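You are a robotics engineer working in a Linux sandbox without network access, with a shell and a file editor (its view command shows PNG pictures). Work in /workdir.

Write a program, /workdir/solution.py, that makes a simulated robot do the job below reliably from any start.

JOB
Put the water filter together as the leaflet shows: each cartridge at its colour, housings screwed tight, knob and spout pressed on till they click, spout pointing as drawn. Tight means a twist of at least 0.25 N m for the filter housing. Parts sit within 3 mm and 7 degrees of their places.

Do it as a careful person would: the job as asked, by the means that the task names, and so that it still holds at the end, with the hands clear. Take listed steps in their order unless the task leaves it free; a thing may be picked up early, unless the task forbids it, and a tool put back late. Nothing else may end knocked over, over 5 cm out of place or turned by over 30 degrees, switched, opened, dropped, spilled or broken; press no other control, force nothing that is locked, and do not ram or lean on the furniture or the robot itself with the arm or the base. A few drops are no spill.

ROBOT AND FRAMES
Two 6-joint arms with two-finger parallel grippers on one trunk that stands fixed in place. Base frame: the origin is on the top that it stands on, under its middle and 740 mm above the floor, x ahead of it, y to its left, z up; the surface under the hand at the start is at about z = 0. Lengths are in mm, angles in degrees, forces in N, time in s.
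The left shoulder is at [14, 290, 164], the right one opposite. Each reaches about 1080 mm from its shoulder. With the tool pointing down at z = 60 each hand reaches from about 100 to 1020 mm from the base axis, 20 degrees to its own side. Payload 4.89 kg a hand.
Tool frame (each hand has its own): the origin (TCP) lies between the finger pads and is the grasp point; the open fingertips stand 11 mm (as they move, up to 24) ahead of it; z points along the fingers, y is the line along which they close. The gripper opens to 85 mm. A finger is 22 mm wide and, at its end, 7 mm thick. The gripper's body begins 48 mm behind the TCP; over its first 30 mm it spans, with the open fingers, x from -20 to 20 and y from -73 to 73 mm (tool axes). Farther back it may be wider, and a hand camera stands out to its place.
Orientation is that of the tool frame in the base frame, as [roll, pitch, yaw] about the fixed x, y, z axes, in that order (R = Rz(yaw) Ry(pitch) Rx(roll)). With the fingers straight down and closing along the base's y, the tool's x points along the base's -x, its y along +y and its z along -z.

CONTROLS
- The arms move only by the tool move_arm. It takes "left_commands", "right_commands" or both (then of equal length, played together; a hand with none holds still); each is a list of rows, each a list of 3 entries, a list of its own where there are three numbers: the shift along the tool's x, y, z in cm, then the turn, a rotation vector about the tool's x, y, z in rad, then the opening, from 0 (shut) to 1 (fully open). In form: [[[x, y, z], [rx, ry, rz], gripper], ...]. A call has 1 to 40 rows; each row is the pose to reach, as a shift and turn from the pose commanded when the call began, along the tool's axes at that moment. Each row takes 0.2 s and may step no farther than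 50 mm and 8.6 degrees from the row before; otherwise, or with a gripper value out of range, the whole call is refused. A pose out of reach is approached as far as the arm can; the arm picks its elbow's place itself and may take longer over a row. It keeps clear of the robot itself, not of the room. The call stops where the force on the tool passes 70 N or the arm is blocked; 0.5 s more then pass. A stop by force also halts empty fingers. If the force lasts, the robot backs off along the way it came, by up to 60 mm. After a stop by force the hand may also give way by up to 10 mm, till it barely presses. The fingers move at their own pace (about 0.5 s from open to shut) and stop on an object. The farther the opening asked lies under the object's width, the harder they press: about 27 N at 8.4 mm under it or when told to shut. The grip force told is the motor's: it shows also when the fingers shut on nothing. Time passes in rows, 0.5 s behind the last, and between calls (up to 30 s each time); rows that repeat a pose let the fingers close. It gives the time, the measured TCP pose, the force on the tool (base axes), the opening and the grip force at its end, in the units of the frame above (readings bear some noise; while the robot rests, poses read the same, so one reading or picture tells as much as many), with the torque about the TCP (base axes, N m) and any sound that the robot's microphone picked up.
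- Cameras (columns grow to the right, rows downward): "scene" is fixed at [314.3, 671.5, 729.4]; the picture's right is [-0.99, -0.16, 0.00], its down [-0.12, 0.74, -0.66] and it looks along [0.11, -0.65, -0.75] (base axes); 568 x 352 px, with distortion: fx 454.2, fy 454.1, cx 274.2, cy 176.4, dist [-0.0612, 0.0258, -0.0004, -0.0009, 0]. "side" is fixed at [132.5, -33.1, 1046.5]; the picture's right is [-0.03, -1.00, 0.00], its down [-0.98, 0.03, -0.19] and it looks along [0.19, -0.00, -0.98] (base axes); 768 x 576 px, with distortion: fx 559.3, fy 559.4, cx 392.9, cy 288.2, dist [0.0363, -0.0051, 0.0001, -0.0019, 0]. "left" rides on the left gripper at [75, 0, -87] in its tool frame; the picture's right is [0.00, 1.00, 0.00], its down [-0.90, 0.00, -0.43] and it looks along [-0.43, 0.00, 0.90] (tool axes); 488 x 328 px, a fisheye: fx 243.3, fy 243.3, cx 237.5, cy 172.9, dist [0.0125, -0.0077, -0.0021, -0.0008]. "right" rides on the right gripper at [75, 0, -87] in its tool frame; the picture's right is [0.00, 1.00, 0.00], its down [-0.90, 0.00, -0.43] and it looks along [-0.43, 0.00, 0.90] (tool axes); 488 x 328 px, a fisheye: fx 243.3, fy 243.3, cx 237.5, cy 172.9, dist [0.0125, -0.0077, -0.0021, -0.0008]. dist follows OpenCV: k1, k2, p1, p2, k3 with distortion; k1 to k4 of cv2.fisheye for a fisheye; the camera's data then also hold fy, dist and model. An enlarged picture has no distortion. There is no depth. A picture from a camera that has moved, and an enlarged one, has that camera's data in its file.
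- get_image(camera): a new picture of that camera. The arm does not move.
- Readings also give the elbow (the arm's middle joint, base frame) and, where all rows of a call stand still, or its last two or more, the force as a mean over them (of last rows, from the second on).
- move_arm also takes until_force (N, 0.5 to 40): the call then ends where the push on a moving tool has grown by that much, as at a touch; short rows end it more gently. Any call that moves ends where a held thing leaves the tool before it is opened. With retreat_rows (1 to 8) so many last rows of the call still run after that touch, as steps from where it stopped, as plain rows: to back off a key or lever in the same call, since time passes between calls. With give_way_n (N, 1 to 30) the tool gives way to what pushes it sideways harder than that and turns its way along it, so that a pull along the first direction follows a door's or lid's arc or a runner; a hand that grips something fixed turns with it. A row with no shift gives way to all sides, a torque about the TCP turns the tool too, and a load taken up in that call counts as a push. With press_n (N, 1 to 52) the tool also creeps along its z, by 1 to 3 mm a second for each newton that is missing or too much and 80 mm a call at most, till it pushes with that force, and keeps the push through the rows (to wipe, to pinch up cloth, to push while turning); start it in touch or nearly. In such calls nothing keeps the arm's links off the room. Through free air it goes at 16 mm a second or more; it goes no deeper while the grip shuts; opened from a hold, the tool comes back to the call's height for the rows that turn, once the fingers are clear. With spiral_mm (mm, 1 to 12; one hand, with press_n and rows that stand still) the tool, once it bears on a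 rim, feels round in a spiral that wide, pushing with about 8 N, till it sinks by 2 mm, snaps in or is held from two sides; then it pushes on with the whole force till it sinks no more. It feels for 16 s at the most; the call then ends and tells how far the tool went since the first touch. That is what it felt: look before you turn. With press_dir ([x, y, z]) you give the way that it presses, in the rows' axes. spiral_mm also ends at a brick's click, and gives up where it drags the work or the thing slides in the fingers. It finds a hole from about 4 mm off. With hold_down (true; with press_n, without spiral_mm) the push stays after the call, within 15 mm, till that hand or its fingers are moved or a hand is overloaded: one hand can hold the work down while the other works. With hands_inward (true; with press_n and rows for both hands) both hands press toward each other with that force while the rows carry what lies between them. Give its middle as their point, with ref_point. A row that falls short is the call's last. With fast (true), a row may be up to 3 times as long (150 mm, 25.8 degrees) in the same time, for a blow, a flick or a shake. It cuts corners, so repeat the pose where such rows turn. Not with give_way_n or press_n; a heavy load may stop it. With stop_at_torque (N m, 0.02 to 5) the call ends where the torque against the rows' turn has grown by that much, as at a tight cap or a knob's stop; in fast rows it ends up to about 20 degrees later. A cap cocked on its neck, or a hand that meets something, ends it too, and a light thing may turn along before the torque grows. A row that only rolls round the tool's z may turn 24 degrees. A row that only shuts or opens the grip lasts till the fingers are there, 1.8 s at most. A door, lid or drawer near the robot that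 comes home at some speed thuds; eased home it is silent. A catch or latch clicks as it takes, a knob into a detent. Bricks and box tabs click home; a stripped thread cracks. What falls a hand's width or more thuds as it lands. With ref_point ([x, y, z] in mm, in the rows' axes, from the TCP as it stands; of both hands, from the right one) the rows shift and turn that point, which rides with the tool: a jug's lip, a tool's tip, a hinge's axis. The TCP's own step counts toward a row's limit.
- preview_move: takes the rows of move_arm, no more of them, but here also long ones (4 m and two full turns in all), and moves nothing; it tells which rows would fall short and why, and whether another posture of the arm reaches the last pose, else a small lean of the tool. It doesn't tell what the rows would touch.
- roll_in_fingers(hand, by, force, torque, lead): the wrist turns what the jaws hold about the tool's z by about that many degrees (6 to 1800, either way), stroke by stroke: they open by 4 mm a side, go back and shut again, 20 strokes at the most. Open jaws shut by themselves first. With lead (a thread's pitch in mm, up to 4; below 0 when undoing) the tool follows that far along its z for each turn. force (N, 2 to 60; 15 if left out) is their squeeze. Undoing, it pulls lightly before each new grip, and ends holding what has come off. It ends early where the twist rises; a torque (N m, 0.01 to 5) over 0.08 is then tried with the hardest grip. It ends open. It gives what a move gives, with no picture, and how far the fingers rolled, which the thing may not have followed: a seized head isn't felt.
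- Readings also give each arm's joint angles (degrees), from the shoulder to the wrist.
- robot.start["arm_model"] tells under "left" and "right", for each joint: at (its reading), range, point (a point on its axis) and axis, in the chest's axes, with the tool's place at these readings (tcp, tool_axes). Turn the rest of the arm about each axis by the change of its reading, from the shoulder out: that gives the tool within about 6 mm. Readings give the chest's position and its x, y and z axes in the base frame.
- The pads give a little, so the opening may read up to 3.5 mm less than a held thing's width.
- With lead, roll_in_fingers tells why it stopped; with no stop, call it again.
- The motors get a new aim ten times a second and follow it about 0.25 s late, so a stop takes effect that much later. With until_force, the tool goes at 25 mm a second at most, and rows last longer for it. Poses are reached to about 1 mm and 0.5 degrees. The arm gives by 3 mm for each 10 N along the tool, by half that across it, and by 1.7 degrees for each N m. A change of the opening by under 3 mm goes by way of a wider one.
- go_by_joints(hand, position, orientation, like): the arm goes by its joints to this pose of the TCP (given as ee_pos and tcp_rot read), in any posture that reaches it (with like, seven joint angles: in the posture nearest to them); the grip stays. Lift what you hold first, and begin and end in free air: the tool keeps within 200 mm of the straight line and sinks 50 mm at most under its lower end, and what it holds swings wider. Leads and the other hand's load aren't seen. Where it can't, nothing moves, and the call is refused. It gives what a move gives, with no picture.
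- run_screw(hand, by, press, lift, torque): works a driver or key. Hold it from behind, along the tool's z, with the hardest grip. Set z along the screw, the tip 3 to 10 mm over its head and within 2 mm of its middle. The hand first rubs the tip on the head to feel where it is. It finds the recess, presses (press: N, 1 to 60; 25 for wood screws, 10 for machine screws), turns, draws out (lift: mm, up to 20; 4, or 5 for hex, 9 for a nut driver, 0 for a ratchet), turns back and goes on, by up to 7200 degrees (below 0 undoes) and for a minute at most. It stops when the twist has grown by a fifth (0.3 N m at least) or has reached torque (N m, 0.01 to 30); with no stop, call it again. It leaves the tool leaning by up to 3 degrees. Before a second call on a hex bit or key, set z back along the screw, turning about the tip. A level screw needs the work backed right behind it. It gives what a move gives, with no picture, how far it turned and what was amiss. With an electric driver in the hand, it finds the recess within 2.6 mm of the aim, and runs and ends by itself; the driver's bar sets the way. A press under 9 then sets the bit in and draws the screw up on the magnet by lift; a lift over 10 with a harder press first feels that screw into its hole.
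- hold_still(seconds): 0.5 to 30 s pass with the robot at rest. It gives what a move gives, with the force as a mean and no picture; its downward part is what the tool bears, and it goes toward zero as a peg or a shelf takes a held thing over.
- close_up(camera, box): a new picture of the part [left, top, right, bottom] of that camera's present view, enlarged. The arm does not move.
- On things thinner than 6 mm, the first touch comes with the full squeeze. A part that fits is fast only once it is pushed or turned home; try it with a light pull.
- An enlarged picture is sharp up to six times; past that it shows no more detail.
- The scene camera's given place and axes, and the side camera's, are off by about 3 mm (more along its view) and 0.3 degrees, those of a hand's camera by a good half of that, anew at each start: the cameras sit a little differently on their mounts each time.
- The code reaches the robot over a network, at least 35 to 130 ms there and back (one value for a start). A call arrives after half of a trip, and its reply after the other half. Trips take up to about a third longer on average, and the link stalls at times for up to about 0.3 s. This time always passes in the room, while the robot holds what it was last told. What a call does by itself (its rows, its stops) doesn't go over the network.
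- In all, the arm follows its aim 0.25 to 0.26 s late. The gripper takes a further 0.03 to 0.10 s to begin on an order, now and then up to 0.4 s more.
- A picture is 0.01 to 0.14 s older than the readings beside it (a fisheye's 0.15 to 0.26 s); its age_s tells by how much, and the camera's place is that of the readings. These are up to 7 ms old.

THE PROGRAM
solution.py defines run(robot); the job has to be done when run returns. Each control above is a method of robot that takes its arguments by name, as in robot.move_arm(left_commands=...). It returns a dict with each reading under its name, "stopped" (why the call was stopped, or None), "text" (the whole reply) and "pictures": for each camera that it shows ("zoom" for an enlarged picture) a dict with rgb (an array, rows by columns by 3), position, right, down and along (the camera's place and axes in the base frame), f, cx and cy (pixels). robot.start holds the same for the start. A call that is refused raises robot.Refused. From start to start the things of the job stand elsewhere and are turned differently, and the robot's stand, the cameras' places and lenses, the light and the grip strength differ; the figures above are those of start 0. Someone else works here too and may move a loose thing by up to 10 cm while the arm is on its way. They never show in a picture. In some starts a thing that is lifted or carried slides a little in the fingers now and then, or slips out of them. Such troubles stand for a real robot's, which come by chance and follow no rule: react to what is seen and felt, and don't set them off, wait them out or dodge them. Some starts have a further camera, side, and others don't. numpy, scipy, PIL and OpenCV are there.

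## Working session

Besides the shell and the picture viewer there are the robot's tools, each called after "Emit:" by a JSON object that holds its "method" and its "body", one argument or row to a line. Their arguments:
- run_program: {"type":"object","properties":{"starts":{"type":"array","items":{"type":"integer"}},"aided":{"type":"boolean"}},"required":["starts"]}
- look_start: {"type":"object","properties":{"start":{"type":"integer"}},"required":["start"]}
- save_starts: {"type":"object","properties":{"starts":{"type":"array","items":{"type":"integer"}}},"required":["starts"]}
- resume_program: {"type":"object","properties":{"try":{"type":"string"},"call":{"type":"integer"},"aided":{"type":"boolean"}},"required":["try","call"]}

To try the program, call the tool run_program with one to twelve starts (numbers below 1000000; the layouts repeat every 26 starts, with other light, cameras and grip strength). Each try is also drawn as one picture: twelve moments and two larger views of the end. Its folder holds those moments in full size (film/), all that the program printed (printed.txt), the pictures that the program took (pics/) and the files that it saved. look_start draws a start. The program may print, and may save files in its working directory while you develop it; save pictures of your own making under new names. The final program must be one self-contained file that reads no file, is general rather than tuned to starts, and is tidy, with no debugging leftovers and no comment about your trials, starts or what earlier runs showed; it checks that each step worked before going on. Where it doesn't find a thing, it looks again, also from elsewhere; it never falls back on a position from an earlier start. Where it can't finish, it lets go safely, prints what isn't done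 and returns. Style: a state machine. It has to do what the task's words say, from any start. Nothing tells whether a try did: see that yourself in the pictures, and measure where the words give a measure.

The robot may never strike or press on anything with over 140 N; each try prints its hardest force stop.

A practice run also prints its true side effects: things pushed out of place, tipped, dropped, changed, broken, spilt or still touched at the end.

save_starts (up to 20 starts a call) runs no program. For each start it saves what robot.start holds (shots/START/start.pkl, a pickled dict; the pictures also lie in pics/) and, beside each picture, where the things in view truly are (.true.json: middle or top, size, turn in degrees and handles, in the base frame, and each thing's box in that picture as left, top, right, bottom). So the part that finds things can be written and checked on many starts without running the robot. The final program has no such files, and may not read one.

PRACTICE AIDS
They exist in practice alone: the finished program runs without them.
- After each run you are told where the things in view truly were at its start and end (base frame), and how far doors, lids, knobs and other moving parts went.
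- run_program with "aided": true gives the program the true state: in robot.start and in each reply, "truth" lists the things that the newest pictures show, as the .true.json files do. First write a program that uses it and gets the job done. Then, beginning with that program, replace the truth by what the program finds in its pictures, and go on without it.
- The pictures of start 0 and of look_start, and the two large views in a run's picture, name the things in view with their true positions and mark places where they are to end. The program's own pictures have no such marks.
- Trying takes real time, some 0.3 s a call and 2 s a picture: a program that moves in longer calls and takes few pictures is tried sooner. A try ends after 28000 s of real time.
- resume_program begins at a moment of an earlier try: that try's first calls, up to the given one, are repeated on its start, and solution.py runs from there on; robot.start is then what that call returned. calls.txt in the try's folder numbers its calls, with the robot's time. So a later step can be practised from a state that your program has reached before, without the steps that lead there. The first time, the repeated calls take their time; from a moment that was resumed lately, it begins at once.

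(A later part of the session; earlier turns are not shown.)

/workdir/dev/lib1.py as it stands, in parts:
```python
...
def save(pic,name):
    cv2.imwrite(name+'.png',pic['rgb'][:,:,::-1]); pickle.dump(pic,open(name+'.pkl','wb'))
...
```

View /workdir/runs/035_start118/film.png

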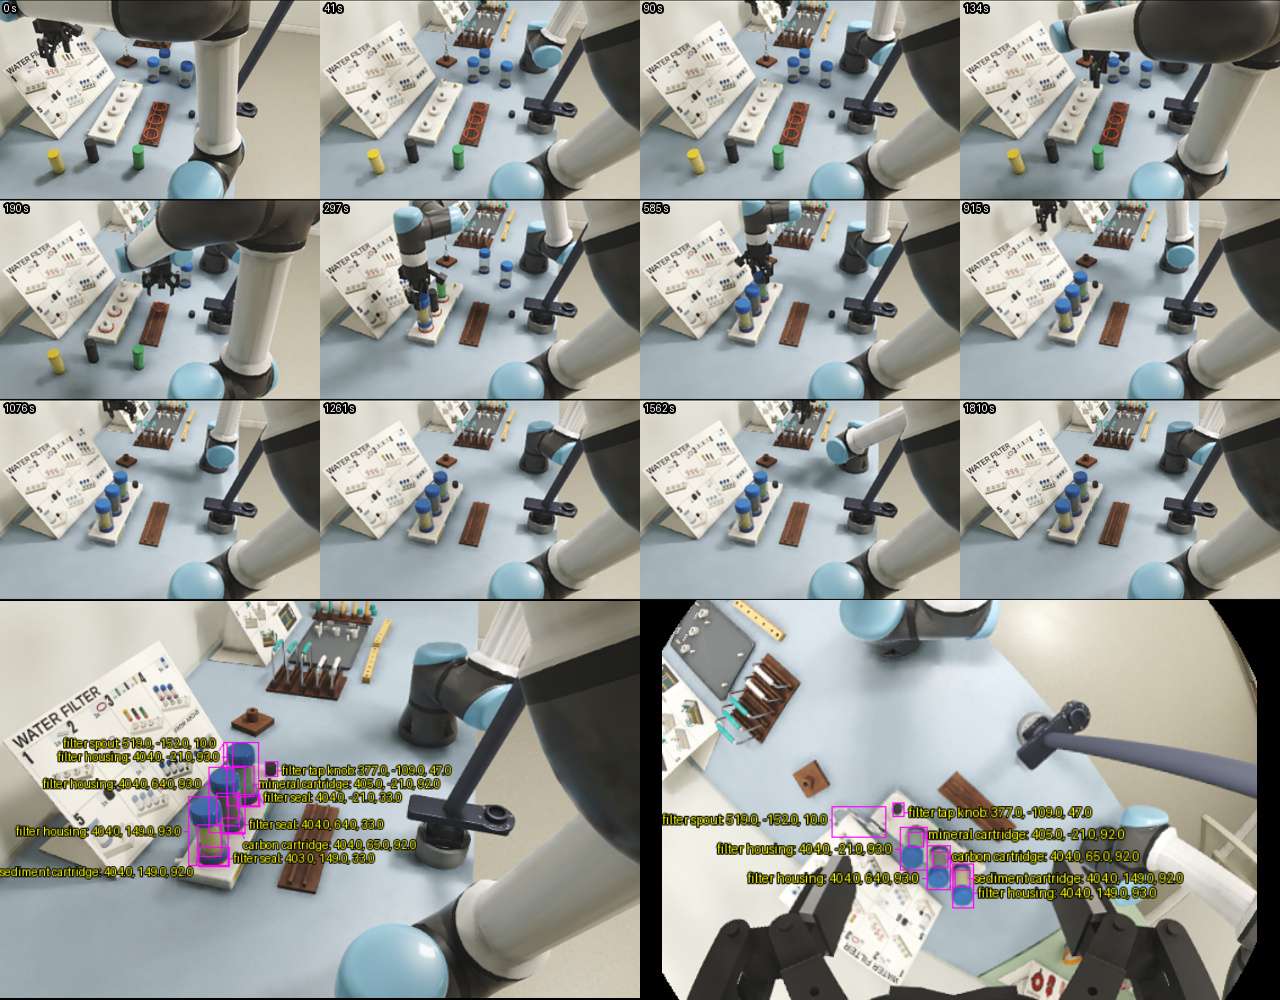

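```bash
cd /workdir && cat src/h_job.py
```

```text
# ---------------------------------------------------------------------------------------------
# The job
# ---------------------------------------------------------------------------------------------

# From where the table is searched: which hand, its place, its yaw and its lean.
OUTLOOKS = [(0, (385, 240, 430), 0, -15), (1, (385, -140, 430), 0, -15),
            (0, (250, 150, 400), 0, -20), (1, (270, -200, 400), 0, -20),
            (0, (430, 260, 350), 0, 0), (1, (430, -160, 350), 0, 0),
            (0, (350, 80, 400), -90, -10), (1, (350, -20, 400), 90, -10)]
# From where a camera's mount is measured, over the base; the last place faces the labels.
MOUNT_VIEWS = [((-40, 0, 175), 0), ((40, 0, 175), 180), ((0, -100, 190), 90)]
MOUNT_ZOOM = [158, 40, 318, 200]
PITCH, TIGHT = 3, 0.4
MOST_SETBACKS = 12


class State(Enum):
    SURVEY = auto()
    CALIBRATE = auto()
    CHOOSE = auto()
    ACCEPT = auto()
    REOPEN = auto()
    TRACE = auto()
    INSPECT = auto()
    SHOVE = auto()
    AIM = auto()
    GRASP = auto()
    CARRY = auto()
    SET_DOWN = auto()
    ALIGN = auto()
    INSERT = auto()
    PROBE = auto()
    SCREW = auto()
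    CLICK = auto()
    RELEASE = auto()
    CHECK = auto()
    RECOVER = auto()
    FINISH = auto()
    END = auto()


@dataclass(eq=False)
class Step:
    kind: Kind
    spot: tuple
    setbacks: float = 0
    first_sound: int = 0        # the sounds from this one on belong to the step
    is_tight: bool = False
    blocked: tuple = ()         # directions in which the part could not be shoved


class Job:
    """The state machine. Each state is a method that returns the next state or raises a Setback."""

    def __init__(self, robot):
        self.rig = Rig(robot)
        self.scene = self.rig.scene
        self.steps = self.leaflet_steps(CARTRIDGES)
        self.arm, self.grip = self.rig.arms[0], None
        self.bare = []          # the steps of the cartridges that are home, but have no housing over them yet
        self.is_shaken = False  # whether something may have fallen on these
        self.tried = []         # tool poses of looks, shoves and failed grasps, which had better not be repeated

    @staticmethod
    def leaflet_steps(cartridges):
        return ([Step(SEAL, neck) for neck in NECKS] + [Step(*pair) for pair in zip(cartridges, NECKS)]
                + [Step(HOUSING, neck) for neck in NECKS] + [Step(KNOB, STEM), Step(SPOUT, SOCKET)])

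    def run(self):
        state = State.SURVEY
        while state is not State.END:
            try:
                state = getattr(self, state.name.lower())()
            except (Setback, self.rig.robot.Refused) as trouble:
                print(f"{state.name.lower()}: {trouble}")
                if state is State.FINISH:
                    break
                self.step.setbacks += 1
                state = State.RECOVER
            if state is not State.END and self.steps and self.step.setbacks > MOST_SETBACKS:
                state = State.FINISH
        for step in self.steps:
            print(f"Not done: the {step.kind.name} at {step.spot} on the base.")
        if not self.steps:
            print("The water filter is assembled.")

    @property
    def step(self):
        return self.steps[0]

    @property
    def seat(self):
        return self.scene.base.pose @ Pose((*self.step.spot, self.step.kind.seat))

    @property
    def foot(self):
        """The height of the held part's foot."""
        return self.arm.held[0].pose.p[2]

    @property
    def passing_height(self):
        """At which the part's foot is safely above all that stands on its seat."""
        return 16 + max(solid.hull[:, 2].max() for solid in self.scene.base.kind.solids
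                        if norm(solid.pose.p[:2] - self.step.spot) < 5)

    @property
    def has_clicked(self):
        sounds = self.rig.sounds[self.step.first_sound:]
        return bool(sounds) and sounds[-1] != "pop"

    @property
    def holds_tube(self):
        """Whether a fallen spout is in the hand. It is only stood in its socket, and then taken anew from above."""
        return self.step.kind is SPOUT and self.grip.part.is_lying

    @property
    def table_goal(self):
        """How the held part is put out of the hand when it can't go to its seat."""
        return Goal.ON_SIDE if self.step.kind is SPOUT or self.grip.goal is Goal.ON_SIDE else Goal.UPRIGHT

    def over_seat(self, height):
        """The tool pose that has the held part upright over its seat, with its foot at this height."""
        held = self.arm.held[0].pose
        axes = self.seat.R if self.step.kind is SPOUT and not self.holds_tube else turn_onto(held.axis, UP) @ held.R
        return Pose((*self.seat.p[:2], height), axes) @ self.arm.load.pose.inverse()

    def points_aside(self, part):
        return part.kind is SPOUT and abs(heading(self.seat.R.T @ part.pose.R[:, 0])) > 5.5

    def off_seat(self, part):
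        return norm((part.middle - self.seat.p)[:2])

    def is_at_seat(self, part):
        """Whether a part takes up the step's seat, be it askew."""
        return part.kind is self.step.kind and self.off_seat(part) < 25

    def is_on_seat(self, part):
        return part.kind is self.step.kind and norm((part.pose.p - self.seat.p)[:2]) < 4 and part.pose.tilt < 7

    def is_home(self, part):
        is_fast = {HOUSING: self.step.is_tight, KNOB: self.has_clicked, SPOUT: self.has_clicked}.get(part.kind, True)
        is_down = part.pose.p[2] < self.seat.p[2] + 4.5
        return self.is_on_seat(part) and is_down and is_fast and not self.points_aside(part)

    def find_on_seat(self, views):
        """Whether the pictures show the step's part on its seat, at any height; if so, the scene learns of it."""
        kind = self.step.kind
        self.scene.loose = [part for part in self.scene.loose if not self.is_at_seat(part)]
        guesses = [self.seat.raised(rise) for rise in np.arange(0, kind.entry - kind.seat + 3, 4)]
        if kind is SPOUT:
            best = fit_standing_spout(views[-1], [guess.p for guess in guesses], self.scene.things)
        else:
            best = max((best_fit([view], kind, guesses, (1, 1, 2, 1, 1, 0), 4, self.scene.things) for view in views),
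                       key=lambda found: found.evidence)
        part = Thing(kind, best.pose, is_doubtful=self.scene.upset and len(views) > 1)
        if best.support < (SPOUT_SUPPORT if kind is SPOUT else 0.25) or not self.is_on_seat(part):
            return False
        self.scene.loose.append(part)
        return True

    def find_in_holder(self, arm, view):
        """Whether the spout shows in its holder; if so, the scene learns which way it points."""
        scene = self.scene
        if not scene.holder:
            return False
        around = scene.spout_foot + np.r_[circle(66, 135), [25 * UP]]
        if view.shows(view.project(around)).mean() < 0.9:
            return False
        others = [thing for thing in scene.things if thing.kind is not SPOUT]
        found = fit_standing_spout(arm.zoom(view, around), [scene.spout_foot], others)
        if found.support > SPOUT_SUPPORT:
            scene.forget(SPOUT)
            scene.loose.append(Thing(SPOUT, found.pose))
        return found.support > SPOUT_SUPPORT

    def look_at(self, part, faces, angle=0, nearest=170):
        """A picture that shows one of these faces of a part; None if no camera gets there."""
        for self.arm, tool in islice(outlooks(self.rig, part, faces, angle, nearest, self.tried), 12):
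            self.arm.other.park()
            self.arm.opening = FULL_GAP
            if self.arm.travel(tool):
                self.tried.append(tool)
                return self.arm.look()
        return None

    def let_go(self):
        arm = self.arm
        arm.relax()
        arm.load = None
        arm.set_fingers(self.step.kind.width + FINGER_PLAY)
        arm.withdraw(backward=self.holds_tube)

    # -- the states --

    def survey(self):
        """Look over the table, from more and more places, until all that is needed has been seen."""
        scene, views = self.scene, []
        is_sought = not self.arm.load and self.step.kind is not SPOUT
        needed = [step.kind for step in self.steps[not is_sought:] if step.kind is not SPOUT]
        knows_spout = self.step.kind is SPOUT   # in its own step, it is traced from close by
        for index, (hand, point, yaw, lean) in enumerate(OUTLOOKS):
            arm = self.rig.arms[hand]
            arm.other.park()
            if arm.load or not arm.travel(tool_pose(point, yaw, lean)):
                continue
            views.append(arm.look())
            if index == 0 or not scene.find_base(views, tolerance=9 * arm.is_calibrated):
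                continue
            scene.find_leaflet(views)
            scene.find_supports(views)
            scene.follow(views)
            if arm.is_calibrated and is_sought:
                self.find_on_seat(views)
            knows_spout = knows_spout or self.find_in_holder(arm, views[-1])
            if scene.complete(views, needed) and scene.leaflet and knows_spout:
                break
        if not scene.leaflet:
            raise Setback("the base and its leaflet are not to be seen")
        if scene.holder and not knows_spout and not scene.parts(SPOUT):
            scene.unsure = [Thing(ANY_SPOUT, Pose(scene.spout_foot))]
        if not all(arm.is_calibrated for arm in self.rig.arms):
            return State.CALIBRATE
        return State.CARRY if self.arm.load else State.CHOOSE

    def calibrate(self):
        """Measure how each camera sits on its hand, with the base as the gauge, and read the labels."""
        scene = self.scene
        for arm in sorted(self.rig.arms, key=Arm.is_parked):
            if arm.is_calibrated:
                continue
            arm.other.park()
            views = []
            for point, yaw in MOUNT_VIEWS:
                tool = scene.base.pose @ tool_pose(point, yaw)
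                if any(arm.travel(tool.raised(height)) for height in (0, 50)):
                    views += [arm.look(MOUNT_ZOOM), arm.look()]
            if len(views) < 4:
                raise Setback(f"the {arm.side} camera gets no good view of the base")
            scene.find_base(views[-1:])
            found = fit(views, scene.base, (3, 3, 0, 0, 0, 1), 8, scene.loose, mount_spread=(2, 2, 2, 0.2, 0.2, 0.2))
            if found.support < 0.45:
                raise Setback(f"the {arm.side} camera's pictures of the base don't agree")
            scene.base.pose, arm.is_calibrated = found.pose, True
            arm.mount = views[-1].mount = arm.mount @ found.mount_error
            self.steps = self.leaflet_steps(scene.read_labels(views[-1]))
            scene.follow(views[-1:])
        return State.CHOOSE

    def choose(self):
        """Pick a part for the step, an arm and a grasp, and go to above it."""
        kind = self.step.kind
        parts = self.scene.parts(kind)
        if kind is SPOUT and all(part.is_doubtful and part.is_standing for part in parts):
            return State.TRACE
        if not parts:
            self.scene.mirages.clear()
            self.scene.upset = True
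            raise Setback(f"no {kind.name} is to be seen")
        nearest = min(parts, key=self.off_seat)
        parts = [nearest] if self.off_seat(nearest) < kind.width else parts     # it would be in the others' way
        if any(part.is_doubtful for part in parts):
            return State.INSPECT
        if self.is_home(parts[0]):
            return State.ACCEPT
        standing = [part for part in parts if part.is_standing]
        if self.is_shaken and standing == parts and not self.is_at_seat(parts[0]):
            return State.REOPEN
        if kind is SPOUT:
            self.scene.unsure = []
        is_seated = self.is_on_seat(parts[0])
        for group in [[part] for part in parts if part not in standing and part.bumps < 2] + [standing]:
            for goal, lean in tactics(group[0])[:1 if is_seated else None] if group else ():
                for self.grip in grasps(self.rig, group, lean, goal, self.seat, self.tried):
                    self.arm = self.grip.arm
                    self.arm.other.park()
                    self.arm.opening = min(kind.width + FINGER_PLAY, FULL_GAP)
                    if self.arm.travel(self.grip.tool.raised(HOVER), then=[self.grip.tool]):
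                        return State.AIM
        if is_seated:
            raise Setback(f"no hand can reach the {kind.name}")
        return State.SHOVE

    def accept(self):
        """The part is home: go on to the next step."""
        part = next(filter(self.is_home, self.scene.loose))
        done = self.steps.pop(0)
        self.scene.mount(part, done.spot)
        self.bare = [step for step in self.bare if step.spot != done.spot] + [done] * (done.kind in CARTRIDGES)
        if not self.steps:
            return State.FINISH
        self.step.first_sound = len(self.rig.sounds)
        return State.CHOOSE

    def reopen(self):
        """After a fall, go through the steps of the bare cartridges again: they are easily knocked askew."""
        for step in self.bare:
            self.scene.unmount(step.kind, step.spot)
        self.steps, self.bare, self.is_shaken = self.bare + self.steps, [], False
        return State.CHOOSE

    def trace(self):
        """Look for the spout from close by: in its socket, in its holder, and lying around them."""
        scene, best = self.scene, (SPOUT_SUPPORT, None)
        stands = [self.seat.p, scene.spout_foot] if scene.holder else [self.seat.p]
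        scene.forget(SPOUT)
        scene.unsure = [Thing(ANY_SPOUT, Pose(foot)) for foot in stands]
        for count, place in enumerate([*stands, *(np.mean(stands, axis=0) + circle(200, 0, 6))], start=1):
            view = self.look_at(None, [Pose((*place[:2], 70), TOOL_DOWN)], 15, nearest=290)
            if not view:
                continue
            if count == 1:
                scene.find_base([view])
                if self.find_on_seat([self.arm.zoom(view, self.seat.p + np.r_[circle(66, 140), [25 * UP]])]):
                    return State.CHOOSE
            if count == 2 and self.find_in_holder(self.arm, view):
                return State.CHOOSE
            zoom = self.arm.zoom(view, place * (1, 1, 0) + circle(230, 0))
            found = fit_fallen_spout([zoom], place, 170, scene.things)
            part = Thing(SPOUT, found.pose, is_doubtful=True)
            best = max(best, (found.support - scene.distrust(part), part), key=lambda item: item[0])
            if best[0] > FALLEN_SUPPORT + 0.07:
                break
        if not best[1]:
            raise Setback("no spout is to be seen")
        scene.loose.append(best[1])
        return State.CHOOSE

    def inspect(self):
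        """Look at a part that may have fallen: how it rests, and which of its ends has the hole."""
        scene, kind = self.scene, self.step.kind
        part = next(part for part in scene.parts(kind) if part.is_doubtful)
        part.is_doubtful = False
        top, around = [Pose(part.middle, TOOL_DOWN)], np.r_[part.middle + circle(kind.height / 2 + 30, 0), part.skin]
        zooms = []
        for angle in (45, 0):
            view = self.look_at(part, top, angle)
            if view:
                zooms.append(self.arm.zoom(view, around))
        if kind is SPOUT and not view:
            scene.dismiss(part)
            raise Setback("no camera gets a close look at what seems to be the spout")
        if view and not scene.identify(part, view, zooms):
            raise Setback(f"the {kind.name} is not where it seemed to be")
        if kind is KNOB or kind in CARTRIDGES:
            if part.is_lying:
                view = self.look_at(part, [part.pose, part.reversed_pose])
            if view:
                part.pose = min(part.pose, part.reversed_pose, key=lambda end: norm(end.p - view.pose.p))
                zoom = self.arm.zoom(view, part.pose(circle(kind.width / 2, 0)))
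                end = fit([zoom], part, (2, 2, 0, 0, 0, 0), 4, scene.others(part)).pose
                part.pose = part.pose if has_hole(zoom, end, kind.width / 2) else part.reversed_pose
        return State.CHOOSE

    def shove(self):
        """Push a part that no grasp reaches away from what hems it in."""
        kind = self.step.kind
        for part in self.scene.parts(kind):
            part.bumps, part.is_doubtful, self.scene.upset = 0, True, True
            options = shoves(self.rig, part, self.step.blocked)
            fresh = (option for option in options if not any(is_close(option[1], pose) for pose in self.tried))
            for self.arm, start, end in islice(fresh, 10 * (not part.is_standing)):
                self.arm.other.park()
                self.arm.opening = 0
                if self.arm.travel(start.raised(HOVER), then=[start, end, end.raised(HOVER)]):
                    self.tried.append(start)
                    self.scene.loose.remove(part)
                    if not self.arm.feel_to(start, speed=25, force=4) and self.arm.feel_to(end, speed=20, force=4):
                        self.step.blocked += (unit(end.p - start.p),)
                    self.arm.glide(self.arm.aim.raised(HOVER), speed=40)
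                    self.step.setbacks += 0.5
                    return State.SURVEY
        raise Setback(f"no hand can reach the {kind.name}")

    def aim(self):
        """Look at the part from close by, and find its place exactly."""
        scene, part, expected = self.scene, self.grip.part, self.grip.tool
        view = self.arm.look()
        if part.kind is SEAL:
            scene.board = scene.find_stand([view], BOARD, scene.board) or scene.board
        if part.kind is SPOUT:
            scene.holder = scene.find_stand([view], HOLDER, scene.holder) or scene.holder
        elif part.is_standing and not self.is_at_seat(part):
            scene.follow([view])
        if is_close(self.grip.tool, expected) and not part.is_doubtful:
            if view.shows(view.project(part.middle)) and not scene.measure(part, view, self.arm.closer(view, part)):
                raise Setback(f"the {part.kind.name} is not where it was seen")
            tool = self.grip.tool
            is_free = effort(self.arm, tool, part.kind.width, part, slack=2) < np.inf
            if is_close(tool, expected) and is_free and not self.arm.refusal([tool]):
                return State.GRASP
        self.step.setbacks += 0.25
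        return State.CHOOSE

    def grasp(self):
        arm, part, tool = self.arm, self.grip.part, self.grip.tool
        is_flat = part.kind is SEAL and hand_bottom(self.grip.hold, SEAL.width) > -2
        if is_flat:     # the fingertips have to pass just over what it lies on, so they feel for that, nearly shut
            arm.opening = SEAL.width + 6
        arm.glide(tool.raised(HOVER * 0.8), speed=80)
        if arm.feel_to(tool.raised(-8 * is_flat), speed=12 if is_flat else 25, force=4):
            if arm.pose.p[2] > tool.p[2] + 4:
                part.bumps += 1
                raise Setback(f"the fingers met something on their way to the {part.kind.name}")
            arm.glide(arm.aim.raised(2))
        arm.set_fingers(part.kind.width - SQUEEZE)
        self.scene.loose.remove(part)
        if abs(arm.gap - part.kind.width) > 4:
            self.scene.upset = True
            raise Setback(f"the fingers did not close on the {part.kind.name}")
        held = arm.pose.inverse() @ part.pose
        arm.load = Thing(part.kind, held.shifted(-held(self.grip.hold.p)[1] * Y))
        if self.is_on_seat(part) and self.foot < part.kind.entry and part.kind in (HOUSING, KNOB, SPOUT):
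            if not self.points_aside(part):
                return State.SCREW if part.kind is HOUSING else State.CLICK
            if arm.feel_to(arm.aim.raised(15), speed=5, force=25):
                raise Setback("the spout points aside and does not come off again")
        arm.glide(arm.aim.raised(HOVER * 0.8), speed=60)
        return State.CARRY

    def carry(self):
        arm, part, goal, hold = self.arm, self.grip.part, self.grip.goal, self.arm.load.pose.inverse()
        arm.other.park()
        poses = [pose for _, pose in placings(arm, part, hold, goal, self.seat, slack=3)[:8]]
        if goal is not Goal.SEAT and effort(arm, part.pose @ hold, part.kind.width, slack=3) < np.inf:
            poses.append(part.pose)
        for pose in poses:
            tool, rise = pose @ hold, self.passing_height - pose.p[2] if goal is Goal.SEAT else HOVER
            if arm.travel(tool.raised(rise), then=[tool, tool @ BACK_OFF if self.holds_tube else tool.raised(HOVER)]):
                return State.SET_DOWN if goal is not Goal.SEAT else State.INSERT if self.holds_tube else State.ALIGN
        raise Setback(f"there is no way to take the {self.step.kind.name} along")

    def set_down(self):
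        """Lower the part onto what is under it, and leave it there."""
        arm = self.arm
        arm.feel_to(arm.aim.raised(-arm.held[0].skin[:, 2].min() - 10), speed=12, force=3)
        held = arm.held[0]
        self.scene.loose.append(Thing(held.kind, held.pose.raised(-held.skin[:, 2].min()), is_doubtful=True))
        self.scene.upset = True
        self.step.setbacks += 0.5
        self.let_go()
        return State.CHOOSE

    def align(self):
        """See the held part and the base in one picture, and bring the part over its seat."""
        arm = self.arm
        for _ in range(4):
            view = arm.look()
            if not arm.find_load(view):
                raise Setback(f"the {self.step.kind.name} is not to be made out in the fingers")
            if not self.scene.find_base([view], arm.held):
                raise Setback("the base is not where it was")
            goal = self.over_seat(self.passing_height)
            off = norm((goal.p - arm.pose.p)[:2]) + turn_angle(goal.R.T @ arm.pose.R)
            if off > 25:
                self.step.setbacks += 0.25
                return State.CARRY
            if off < 3:
                break
            arm.glide(goal, speed=60)
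        return State.INSERT

    def insert(self):
        arm, kind = self.arm, self.step.kind
        arm.glide(self.over_seat(self.passing_height - 6), speed=60)
        if kind is HOUSING and arm.feel_to(self.over_seat(kind.entry + 10), speed=25, force=3):
            raise Setback("the housing does not pass over the cartridge")
        if kind is SEAL:
            arm.feel_to(self.over_seat(kind.entry + 6), speed=25, force=3)
        if not arm.feel_to(self.over_seat(kind.seat - 6), speed=10, force=3):
            raise Setback(f"the {kind.name} meets nothing where its seat should be")
        if self.holds_tube:
            return State.PROBE
        if kind is SEAL and hand_bottom(arm.pose, arm.gap) < kind.seat + 2:
            return State.RELEASE    # the fingertips are down, and it drops the rest of the way
        if self.foot > kind.entry - (1.3 if kind is HOUSING else 6):
            arm.press(max(kind.push, 8), spiral_mm=4)
        if kind is HOUSING:
            is_coaxial = arm.load.pose.tilt > 178.5 and norm(arm.load.pose(kind.pinch)[:2]) < 1.5
            return State.SCREW if is_coaxial else State.RELEASE
        if self.foot > kind.entry - 6:
            raise Setback(f"the {kind.name} does not find its seat")
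        return State.CLICK if kind in (KNOB, SPOUT) else State.RELEASE

    def probe(self):
        """Feel for the socket touch by touch: held by its tube, the spout would swing if it were rubbed on the rim."""
        arm, touches, rim = self.arm, [], SPOUT.entry
        for _ in range(25):
            touches.append(arm.held[0].pose.p - self.seat.p * (1, 1, 0))
            rim = max(rim, self.foot)
            if self.foot < rim - 11:
                return State.SET_DOWN
            aside = likeliest_hole(np.array(touches))
            arm.glide(arm.pose.raised(rim + 4 - self.foot), speed=30)
            arm.glide(self.over_seat(rim + 4).shifted(aside), speed=30, rest=1)
            arm.feel_to(self.over_seat(SPOUT.seat - 6).shifted(aside), speed=10, force=3)
        raise Setback("the spout does not find its socket")

    def screw(self):
        arm = self.arm
        arm.press(HOUSING.push)
        arm.relax()
        arm.load = None
        for _ in range(3):
            reply = self.rig.call("roll_in_fingers", hand=arm.side, by=1500, force=20, torque=TIGHT, lead=PITCH)
            if reply["stopped"]:
                break
        arm.opening = arm.gap
        arm.track()
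        self.step.is_tight = "torque asked for" in reply["text"]
        return State.RELEASE

    def click(self):
        """Press the knob or the spout home."""
        for share in (1, 1.3):
            if not self.has_clicked:
                self.arm.press(share * self.step.kind.push)
        return State.RELEASE

    def release(self):
        self.let_go()
        return State.CHECK

    def check(self):
        view = self.arm.look()
        if not self.scene.find_base([view], [Thing(self.step.kind, self.seat)]):
            raise Setback("the base is not where it was")
        if not self.find_on_seat([self.arm.closer(view, Thing(self.step.kind, self.seat))]):
            self.scene.upset = True
            raise Setback(f"the {self.step.kind.name} is not to be seen on its seat")
        if not self.is_home(self.scene.loose[-1]):
            self.step.setbacks += 1
        return State.CHOOSE

    def recover(self):
        """Draw the hand clear, with its load if it still has it, and look afresh."""
        arm, self.is_shaken = self.arm, self.is_shaken or self.scene.upset
        if not arm.load and arm.opening < self.step.kind.width + 5:
            arm.set_fingers(self.step.kind.width + FINGER_PLAY)
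        if arm.pose.p[2] < 260:
            arm.withdraw()
        if self.grip:
            self.tried.append(self.grip.tool)
            self.grip.setbacks += 1
        for part in self.scene.parts(SPOUT) if self.step.kind is SPOUT else ():
            part.is_doubtful = True
        if not arm.load or self.grip.setbacks % 3 == 2:
            return State.SURVEY
        if self.grip.setbacks % 3 == 0 and self.grip.goal is Goal.SEAT:
            self.grip.goal = self.table_goal
        return State.CARRY

    def finish(self):
        """Put down what is still held, and take the hands clear."""
        arm = self.arm
        if arm.load:
            self.grip.goal = self.table_goal
            with suppress(Setback):
                self.carry()
        if arm.load:
            self.set_down()
        arm.park()
        arm.other.park()
        return State.END


def run(robot):
    Job(robot).run()
```

```bash
cd /workdir && ls runs/035_start118/pics | grep png | awk -F_ '$1>=255 && $1<=345' | tr '\n' ' '; ls runs/035_start118/pics | grep png | head -80 | tr '\n' ' '; cat dev/vw.py; cat dev/debug.py | head -120
```

```text
258_right.png 262_right.png 270_right.png 282_right.png 286_right.png 294_right.png 301_right.png 304_right.png 305_zoom.png 306_zoom.png 309_right.png 310_zoom.png 314_right.png 315_zoom.png 322_left.png 327_right.png 330_right.png 331_zoom.png 332_zoom.png 335_right.png 336_zoom.png 340_right.png 341_zoom.png 000_left.png 000_right.png 000_scene.png 000_side.png 006_left.png 012_right.png 019_left.png 025_right.png 032_left.png 039_right.png 046_left.png 053_right.png 059_zoom.png 060_right.png 065_zoom.png 066_right.png 069_zoom.png 070_right.png 077_zoom.png 078_left.png 083_zoom.png 084_left.png 087_zoom.png 088_left.png 092_left.png 101_left.png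 109_left.png 113_left.png 122_left.png 130_left.png 133_left.png 142_left.png 150_left.png 154_left.png 162_left.png 169_left.png 172_left.png 181_left.png 187_left.png 191_left.png 199_left.png 206_left.png 211_right.png 220_right.png 234_right.png 237_right.png 245_right.png 258_right.png 262_right.png 270_right.png 282_right.png 286_right.png 294_right.png 301_right.png 304_right.png 305_zoom.png 306_zoom.png 309_right.png 310_zoom.png 314_right.png 315_zoom.png 322_left.png 327_right.png 330_right.png 331_zoom.png 332_zoom.png 335_right.png 336_zoom.png 340_right.png 341_zoom.png 349_right.png 350_zoom.png 352_right.png 353_zoom.png 355_right.png 356_zoom.png 359_right.png 360_zoom.png 369_right.png 370_zoom.png from ds import *
load_src(globals()); G=globals()
KINDS={k.name:k for k in [BASE,LEAFLET,BOARD,HOLDER,SEAL,*CARTRIDGES,HOUSING,KNOB,SPOUT,SURROUNDINGS,UNSEEN]}
_c={}
def views(run):
    if run not in _c: _c[run]=pickle.load(open(glob.glob(f'/workdir/runs/{run}*/views.pkl' if '_' not in run else f'/workdir/runs/{run}/views.pkl')[0],'rb'))
    return _c[run]
def th(t): return Thing(KINDS[t[0]],Pose(t[1],t[2]))
def getview(e):
    v=View.__new__(View); v.__dict__.update({k:Pose(*x) if k in('tool','mount') else x for k,x in e['view'].items()})
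    v.rgb=e['rgb'].astype(np.float32); v.light=np.log(cv2.GaussianBlur(v.rgb,(0,0),0.6)+4); v.shades={}
    return v
def scene(e):
    S=Scene()
    for t in map(th,e['things']):
        if t.kind.width: S.loose.append(t)
        else: setattr(S,{BASE:'base',LEAFLET:'leaflet',BOARD:'board',HOLDER:'holder'}.get(t.kind,'bounds'),t)
    for st in Job.leaflet_steps(CARTRIDGES)[:e['done']]:
        p=Thing(st.kind,Pose()); S.loose.append(p); S.mount(p,st.spot)
    return S
if __name__=='__main__':
    ims=[];lab=[]
    for a in sys.argv[3:]:
        run,i=a.split(':'); e=views(run)[int(i)]; v=getview(e); best={}
        for f in e['fits']:
            if f[3]>=best.get(f[0],(0,0,0,-1))[3]: best[f[0]]=f
        ims.append(draw(G,v,[th(f) for f in best.values()] if not i.startswith('+') else [])); lab.append(f"{a} {e['state']}")
    mont(ims,'/tmp/m.png',int(sys.argv[1]),int(sys.argv[2]),lab)


import pickle as _pickle, time as _time, traceback as _tb
np.set_printoptions(precision=1, suppress=True, linewidth=200)
_LOG = open('log.txt', 'w'); _VIEWS = []; _S = dict(t0=_time.time(), job=None, state='', n=0, truth=[])
_PEND = []
def _log(*a):
    if _PEND: print(*max(_PEND, key=lambda p: p[1])[2], '(%d)' % len(_PEND), file=_LOG); _PEND.clear()
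    if a: print(*a, file=_LOG, flush=True)
_STD = ('time_s', 'left_', 'right_', 'chest ', 'left joints', 'right joints')
_call = Rig.call
def _dcall(self, control, **kw):
    _S['n'] += 1
    try: r = _call(self, control, **kw)
    except self.robot.Refused as e:
        _log('   #%d REFUSED' % _S['n'], control, str(e)[:200]); raise
    if r.get('truth'): _S['truth'] = r['truth']
    ex = ' | '.join(l for l in r['text'].split('\n') if not l.startswith(_STD)).replace("the force on the tool changed by as much as was asked; the commanded pose now lies on the row's line, as far along as the tool got", 'touch')
    opts = {k: v for k, v in kw.items() if not k.endswith('commands') and k != 'press_dir'}
    if control in ('move_arm', 'roll_in_fingers', 'hold_still'):
        k = kw.get('hand') or ('left' if 'left_commands' in kw else 'right')
        _log('   #%d %s%d' % (_S['n'], k[0], len(kw.get(k + '_commands', ''))), opts or '', r[k + '_ee_pos'], r[k + '_tcp_rot'], 'F', r[k + '_ft_force'], 'Mz', r[k + '_moment'][2], 'gap', r[k + '_finger_gap'], ex[:400])
    elif control == 'preview_move' and 'every row' not in r['text']: _log('   #%d preview' % _S['n'], ex[:300])
    return r
Rig.call = _dcall
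_look = Arm.look
def _dlook(self, box=None):
    if not box: _S['truth'] = []
    v = _look(self, box); J = _S['job']; v.index = len(_VIEWS)
    ser = lambda t: (t.kind.name, t.pose.p.copy(), t.pose.R.copy())
    _VIEWS.append(dict(state=_S['state'], side=self.side, call=_S['n'], done=11 - len(J.steps), rgb=v.rgb.astype(np.uint8), truth=_S['truth'],
        view={k: (x.p, x.R) if isinstance(x, Pose) else x for k, x in v.__dict__.items() if k not in ('rgb', 'light', 'shades')},
        things=[ser(t) for t in J.scene.things], load=self.load and ser(self.load), fits=[]))
    _log('   #%d look %d' % (_S['n'], v.index))
    return v
Arm.look = _dlook
def _note(v, kind, guess, f, held, extra=''):
    P = v.tool @ f.pose if held else f.pose
    _VIEWS[v.index]['fits'].append((kind.name, P.p, P.R, f.support, held))
    key = {'yellow': 'sediment', 'black': 'carbon', 'green': 'mineral'}.get(kind.name.split()[0], kind.name)
    mid = P((27.5, 0, 81) if kind is SPOUT else (0, 8.5, 32) if key == 'base' else (0, 0, kind.height / 2))
    tr = [t for t in _VIEWS[v.index]['truth'] if t['name'].replace('cartridge', '').strip().endswith(key)]
    t = min(tr, key=lambda t: norm(mid - t['centre']), default=None)
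    if _S['state'] != 'survey' or kind is SPOUT or f.support > .3 and kind.width:
        if _PEND and _PEND[0][0] != (kind.name, extra[:1]): _log()
        _PEND.append(((kind.name, extra[:1]), f.support, ('     fit v%d %s%s sup %.2f ev %.0f at %s moved %s turned %.1f' % (v.index, kind.name, ' HELD' * held, f.support, f.evidence, P.p, f.pose.p - guess.p, turn_angle(f.pose.R @ guess.R.T)),
         'err %s tilt %.1f/%s' % (mid - t['centre'], P.tilt, t['tilt']) if t else '', extra)))
_fit, _best_fit = fit, best_fit
def fit(views, thing, spread, reach, others=(), held=False, **kw):
    f = _fit(views, thing, spread, reach, others, held, **kw)
    if not _S.get('quiet'): _note(views[-1], thing.kind, thing.pose, f, held, 'mount %s' % f.mount_error.p if kw else '')
    return f
def best_fit(views, kind, guesses, spread, reach, others=(), held=False):
    _S['quiet'] = True; f = _best_fit(views, kind, guesses, spread, reach, others, held); _S['quiet'] = False
    _note(views[-1], kind, guesses[0], f, held); return f
_fs = fit_spout
def fit_spout(views, guesses, others):
    _S['quiet'] = True; f = _fs(views, guesses, others); _S['quiet'] = False
    _note(views[-1], SPOUT, guesses[0], Fit(f.pose, support=f.support + 0), False, 'yaw %.0f' % heading(f.pose.R[:, 0])); return f
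_hd = has_hole
def has_hole(v, end, r):
    d = _hd(v, end, r); _log('     hole v%d %d' % (v.index, d)); return d
def _wrap(name):
    inner = getattr(Job, name)
    def state(self):
        _S['state'] = name
        _log('%s %s t=%.0f real=%.0f #%d' % (name.upper(), '[%d %s sb%s]' % (11 - len(self.steps), self.step.kind.name, self.step.setbacks) if self.steps else '', self.rig.reply['time_s'], _time.time() - _S['t0'], _S['n']))
        try: out = inner(self)
        except Exception as e:
            _log('!!!', name, type(e).__name__, e); raise
        if name == 'survey': _log('     scene', '; '.join('%s%s %s' % (t.kind.name[:9], ' LYING' * int(t.is_lying), t.pose.p.round()) for t in self.scene.things[1:]))
        if name == 'inspect': _log('     parts', '; '.join('%s tilt %.0f axis %.0f' % (t.middle.round(), t.pose.tilt, heading(t.pose.axis)) for t in self.scene.parts(self.step.kind)))
        if name == 'choose' and out is State.AIM: _log('     grasp', self.arm.side, self.grip.goal.name, 'slant %.0f cost %.0f' % (slant(self.grip.tool), self.grip.cost), self.grip.tool.p)
        return out
    setattr(Job, name, state)
for _s in State:
    if _s is not State.END: _wrap(_s.name.lower())
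def run(robot):
    J = _S['job'] = Job(robot)
    try:
        if '_setup' in globals(): _setup(J)
        J.run()
    except Exception: _log(_tb.format_exc()); print(_tb.format_exc()[-600:])
    finally:
        _pickle.dump(_VIEWS, open('views.pkl', 'wb')); print('t', J.rig.reply['time_s'], 'real', round(_time.time() - _S['t0']), 'calls', _S['n'])
```

```bash
cd /workdir && ls runs/035_start118/pics | grep png | sort -n | awk -F_ '$1>=300 && $1<=470' | tr '\n' ' '; cat > /tmp/mm.py <<'E'
import sys
from PIL import Image, ImageDraw
run, cols, w = sys.argv[1], int(sys.argv[2]), int(sys.argv[3])
import glob
ims=[]
for n in sys.argv[4:]:
    f=glob.glob(f'/workdir/runs/{run}/pics/{int(n):03d}_*.png')[0]
    im=Image.open(f).convert('RGB'); im=im.resize((w,int(im.height*w/im.width))); ImageDraw.Draw(im).text((3,3),n,fill=(255,0,0)); ims.append(im)
h=max(i.height for i in ims); rows=(len(ims)+cols-1)//cols
M=Image.new('RGB',(cols*w,rows*h))
for k,i in enumerate(ims): M.paste(i,((k%cols)*w,(k//cols)*h))
M.save('/tmp/m.png')
E
python3 /tmp/mm.py 035_start118 4 400 304 305 309 310 314 315 330 331 335 336 340 341 349 350 352 353
```

```text
301_right.png 304_right.png 305_zoom.png 306_zoom.png 309_right.png 310_zoom.png 314_right.png 315_zoom.png 322_left.png 327_right.png 330_right.png 331_zoom.png 332_zoom.png 335_right.png 336_zoom.png 340_right.png 341_zoom.png 349_right.png 350_zoom.png 352_right.png 353_zoom.png 355_right.png 356_zoom.png 359_right.png 360_zoom.png 369_right.png 370_zoom.png 378_left.png 383_right.png 386_right.png 387_zoom.png 388_zoom.png 391_right.png 392_zoom.png 393_zoom.png 396_right.png 397_zoom.png 400_right.png 401_zoom.png 405_right.png 406_zoom.png 409_right.png 410_zoom.png 413_right.png 414_zoom.png 417_right.png 418_zoom.png 421_right.png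 422_zoom.png 427_right.png 428_zoom.png 435_left.png 440_right.png 444_right.png 445_zoom.png 446_zoom.png 449_right.png 450_zoom.png 451_zoom.png 455_right.png 456_zoom.png 459_right.png 460_zoom.png 463_right.png 464_zoom.png 467_right.png 468_zoom.png 
```

View /tmp/m.png

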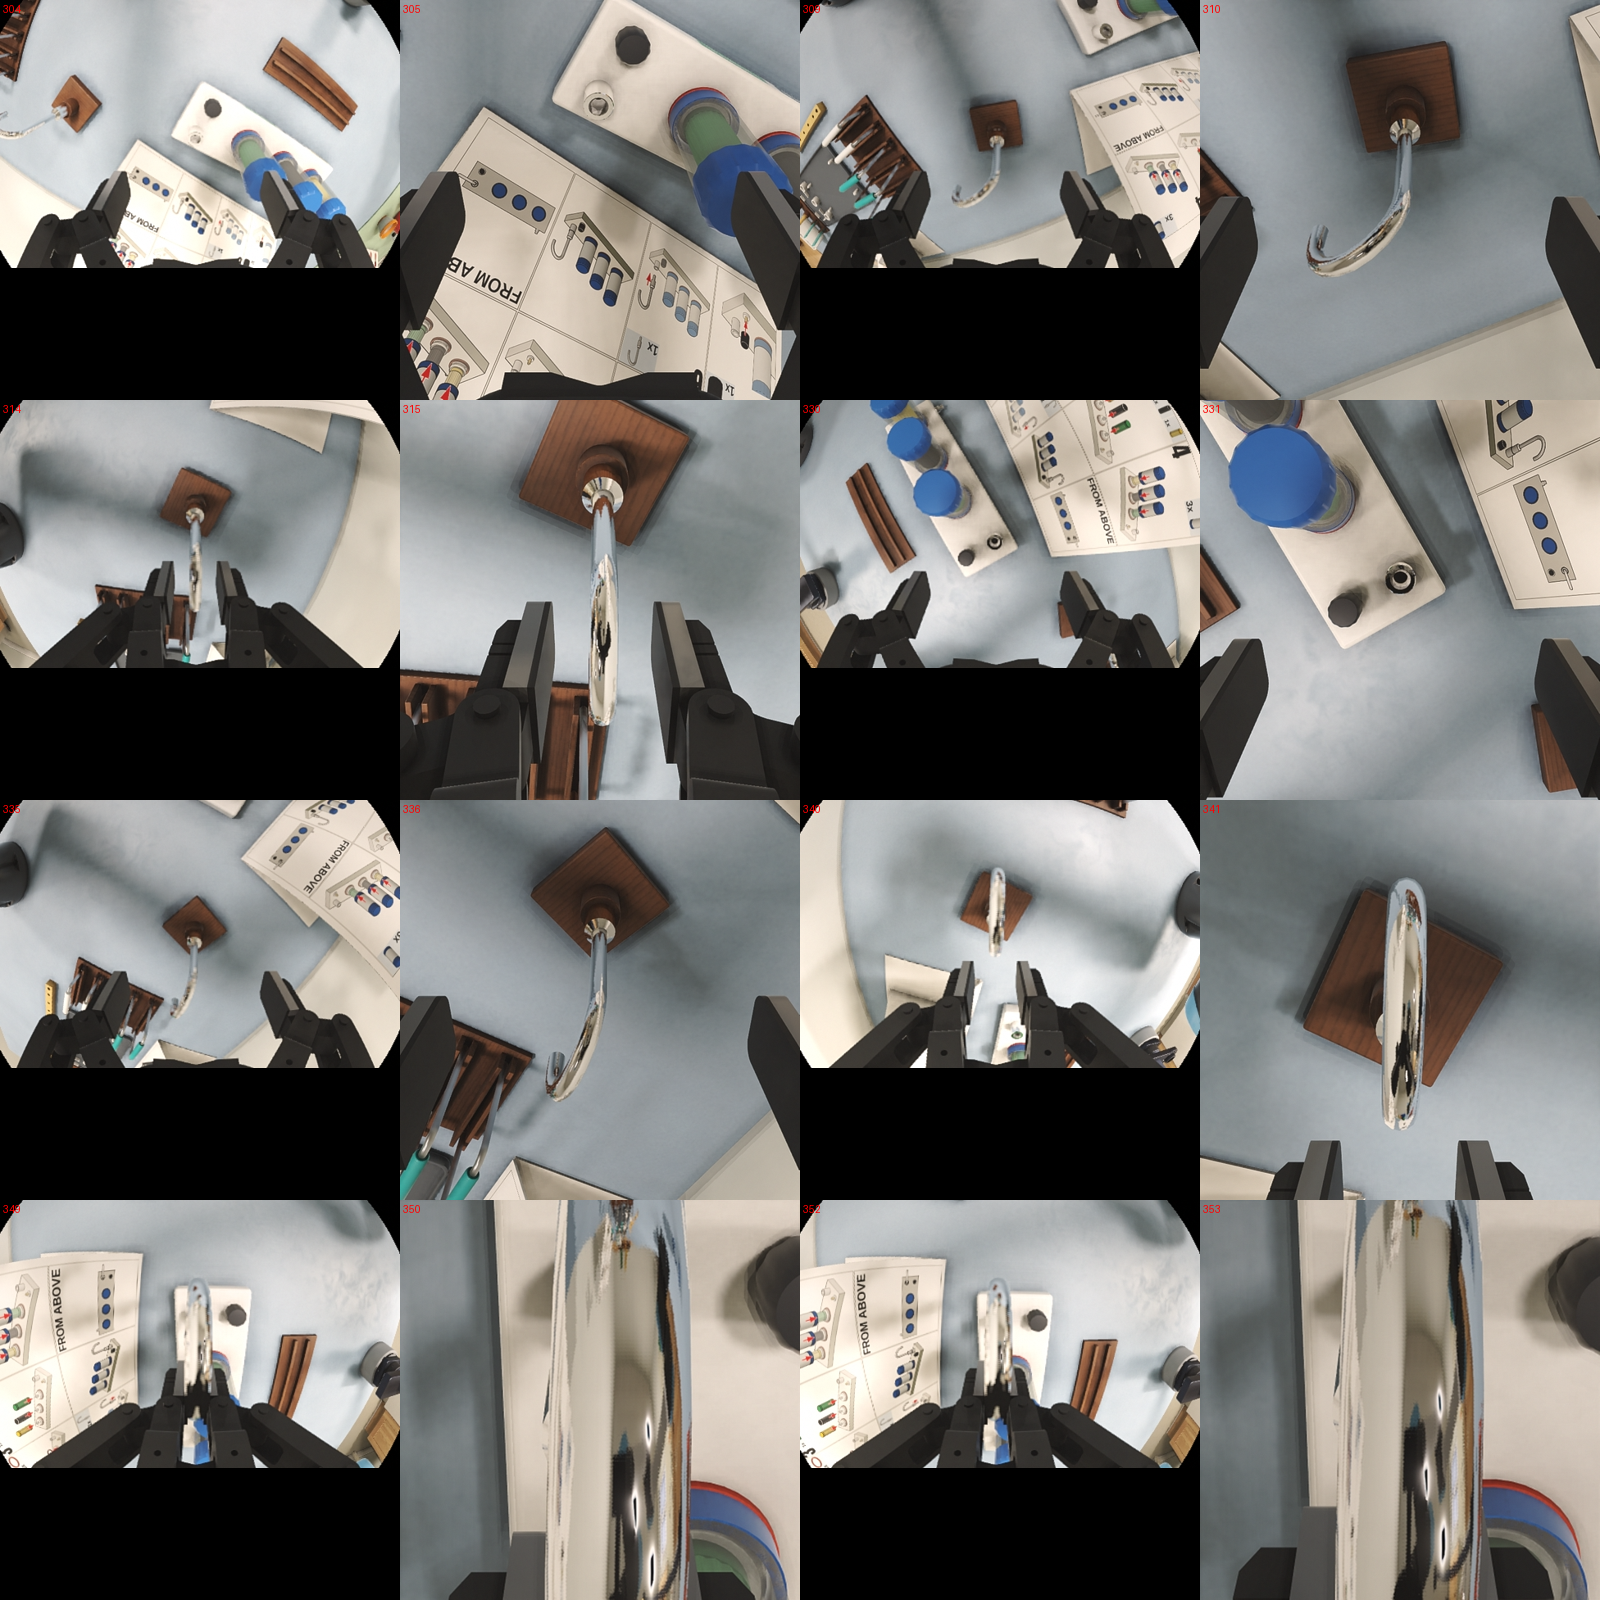

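```bash
cd /workdir && python3 /tmp/mm.py 035_start118 4 400 355 359 369 370 386 388 391 393 396 397 400 401 405 406 409 410; grep -n "spout\|SPOUT" src/[a-g]*.py | cut -c1-190
```

```text
src/a_head.py:1:"""Assemble the water filter: seals, cartridges, housings, knob and spout, in the leaflet's order.
src/c_parts.py:87:HOLDER = Kind("spout holder", [slab(80, 80, 12, "brown"), post(12, 46, 15, "brown")])
src/c_parts.py:88:SPOUT_IN_HOLDER = 20
src/c_parts.py:108:SPOUT = Kind("spout", [post(27, 54, 10.4, "chrome"),
src/c_parts.py:113:ANY_SPOUT = Kind("spout that points any way", [post(0, 162, 11), post(105, 162, 66)])
src/c_parts.py:114:SPOUT_SUPPORT, FALLEN_SUPPORT = 0.39, 0.48      # a poorer fit is a mistake
src/c_parts.py:115:TUBE_PINCHES, TUBE_DEPTH = [(0, 0, 80), (0, 0, 100), (0, 0, 66)], 6     # for a spout that has fallen
src/d_vision.py:253:    sways, sway_spread = ((0, -4, 4), 2) if kind is SPOUT else ((0,), 0.5)
src/d_vision.py:256:    return best_fit([view], kind, guesses, (2, 0.5, 2, sway_spread, 2, 0), 3 if kind is SPOUT else 5, held=True)
src/d_vision.py:302:        rolls = (90, -90) if kind is SPOUT else (0,)
src/d_vision.py:336:    """For rows of the spout's places and axes: how well both flanks of its tube lie on edges, from 0 to 1."""
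src/d_vision.py:337:    points, ways, radii = SPOUT.spine
src/d_vision.py:350:def fit_spout(views, guesses, others):
src/d_vision.py:351:    """Fit the standing or lying spout, whose reflections mislead a plain fit unless it starts very near.
src/d_vision.py:355:    random, middle = np.random.default_rng(0), SPOUT.spine[0].mean(axis=0)
src/d_vision.py:368:            lowest = (places[:, 2:] + axes[:, 2] @ SPOUT.skin.T).min(axis=1)
src/d_vision.py:375:    found = fit(views, Thing(SPOUT, Pose(places[0], axes[0])), spread, 2.5, others)
src/d_vision.py:379:def fit_standing_spout(view, feet, others):
src/d_vision.py:380:    """The best fit of a spout that stands at one of these points, whichever way it points."""
src/d_vision.py:381:    return fit_spout([view], [upright(foot, yaw) for foot, yaw in product(feet, range(0, 360, 10))], others)
src/d_vision.py:384:def fit_fallen_spout(views, around, reach, others):
src/d_vision.py:385:    """The best fit of a spout that lies within reach of a point, flat or with one end on something."""
src/d_vision.py:386:    guesses, fits = find_lying(views[-1], SPOUT, around, reach, others), []
src/d_vision.py:390:        fits.append(fit_spout(views, alike[:8], others))
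src/d_vision.py:391:        if not is_possible(views[-1], Thing(SPOUT, fits[-1].pose), others):
src/e_scene.py:17:        self.unsure = []    # where the spout may stand, while it is not known where it is
src/e_scene.py:26:    def spout_foot(self):
src/e_scene.py:27:        return self.holder.pose.raised(SPOUT_IN_HOLDER).p
src/e_scene.py:135:            score = None if part.kind is SPOUT else self.score(views, part, others)
src/e_scene.py:163:        if kind is SPOUT:
src/e_scene.py:165:            return self.confirm(part, view, fit_fallen_spout(zooms, part.middle, 50, others), FALLEN_SUPPORT)
src/e_scene.py:182:        if kind is SPOUT and part.is_standing:
src/e_scene.py:184:            found = fit_standing_spout(closer, [self.spout_foot if is_in_holder else part.pose.p], others)
src/e_scene.py:185:        elif kind is SPOUT:
src/e_scene.py:186:            found = fit_spout([*part.close_looks, closer], [part.pose], others)
src/e_scene.py:191:    def confirm(self, part, view, found, least_for_spout=SPOUT_SUPPORT):
src/e_scene.py:194:        if part.kind is SPOUT:
src/e_scene.py:195:            is_there = found.support > least_for_spout
src/f_arm.py:10:BACK_OFF = Pose((0, 0, -100))       # this takes slanting fingers clear of the spout
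src/f_arm.py:103:        if found.support < (0.45 if self.load.kind is SPOUT else 0.3):
src/g_plan.py:42:    if kind is SPOUT and part.is_lying:
src/g_plan.py:44:    elif kind is SPOUT:
src/g_plan.py:78:        for yaw in range(0, 360, 15) if kind is not SPOUT else range(-105, 106, 15) if part.is_lying else [0]:
src/g_plan.py:83:            if kind is SPOUT and part.is_lying and effort(arm, tool @ BACK_OFF, kind.width, part, slack) == np.inf:
src/g_plan.py:113:            alike = tuple(np.r_[hold.R[0 if kind is SPOUT else 2:].ravel(), hold.p[2] / 100].round(2))
src/g_plan.py:123:            if kind is SPOUT:
src/g_plan.py:134:    if part.kind is SPOUT:
```

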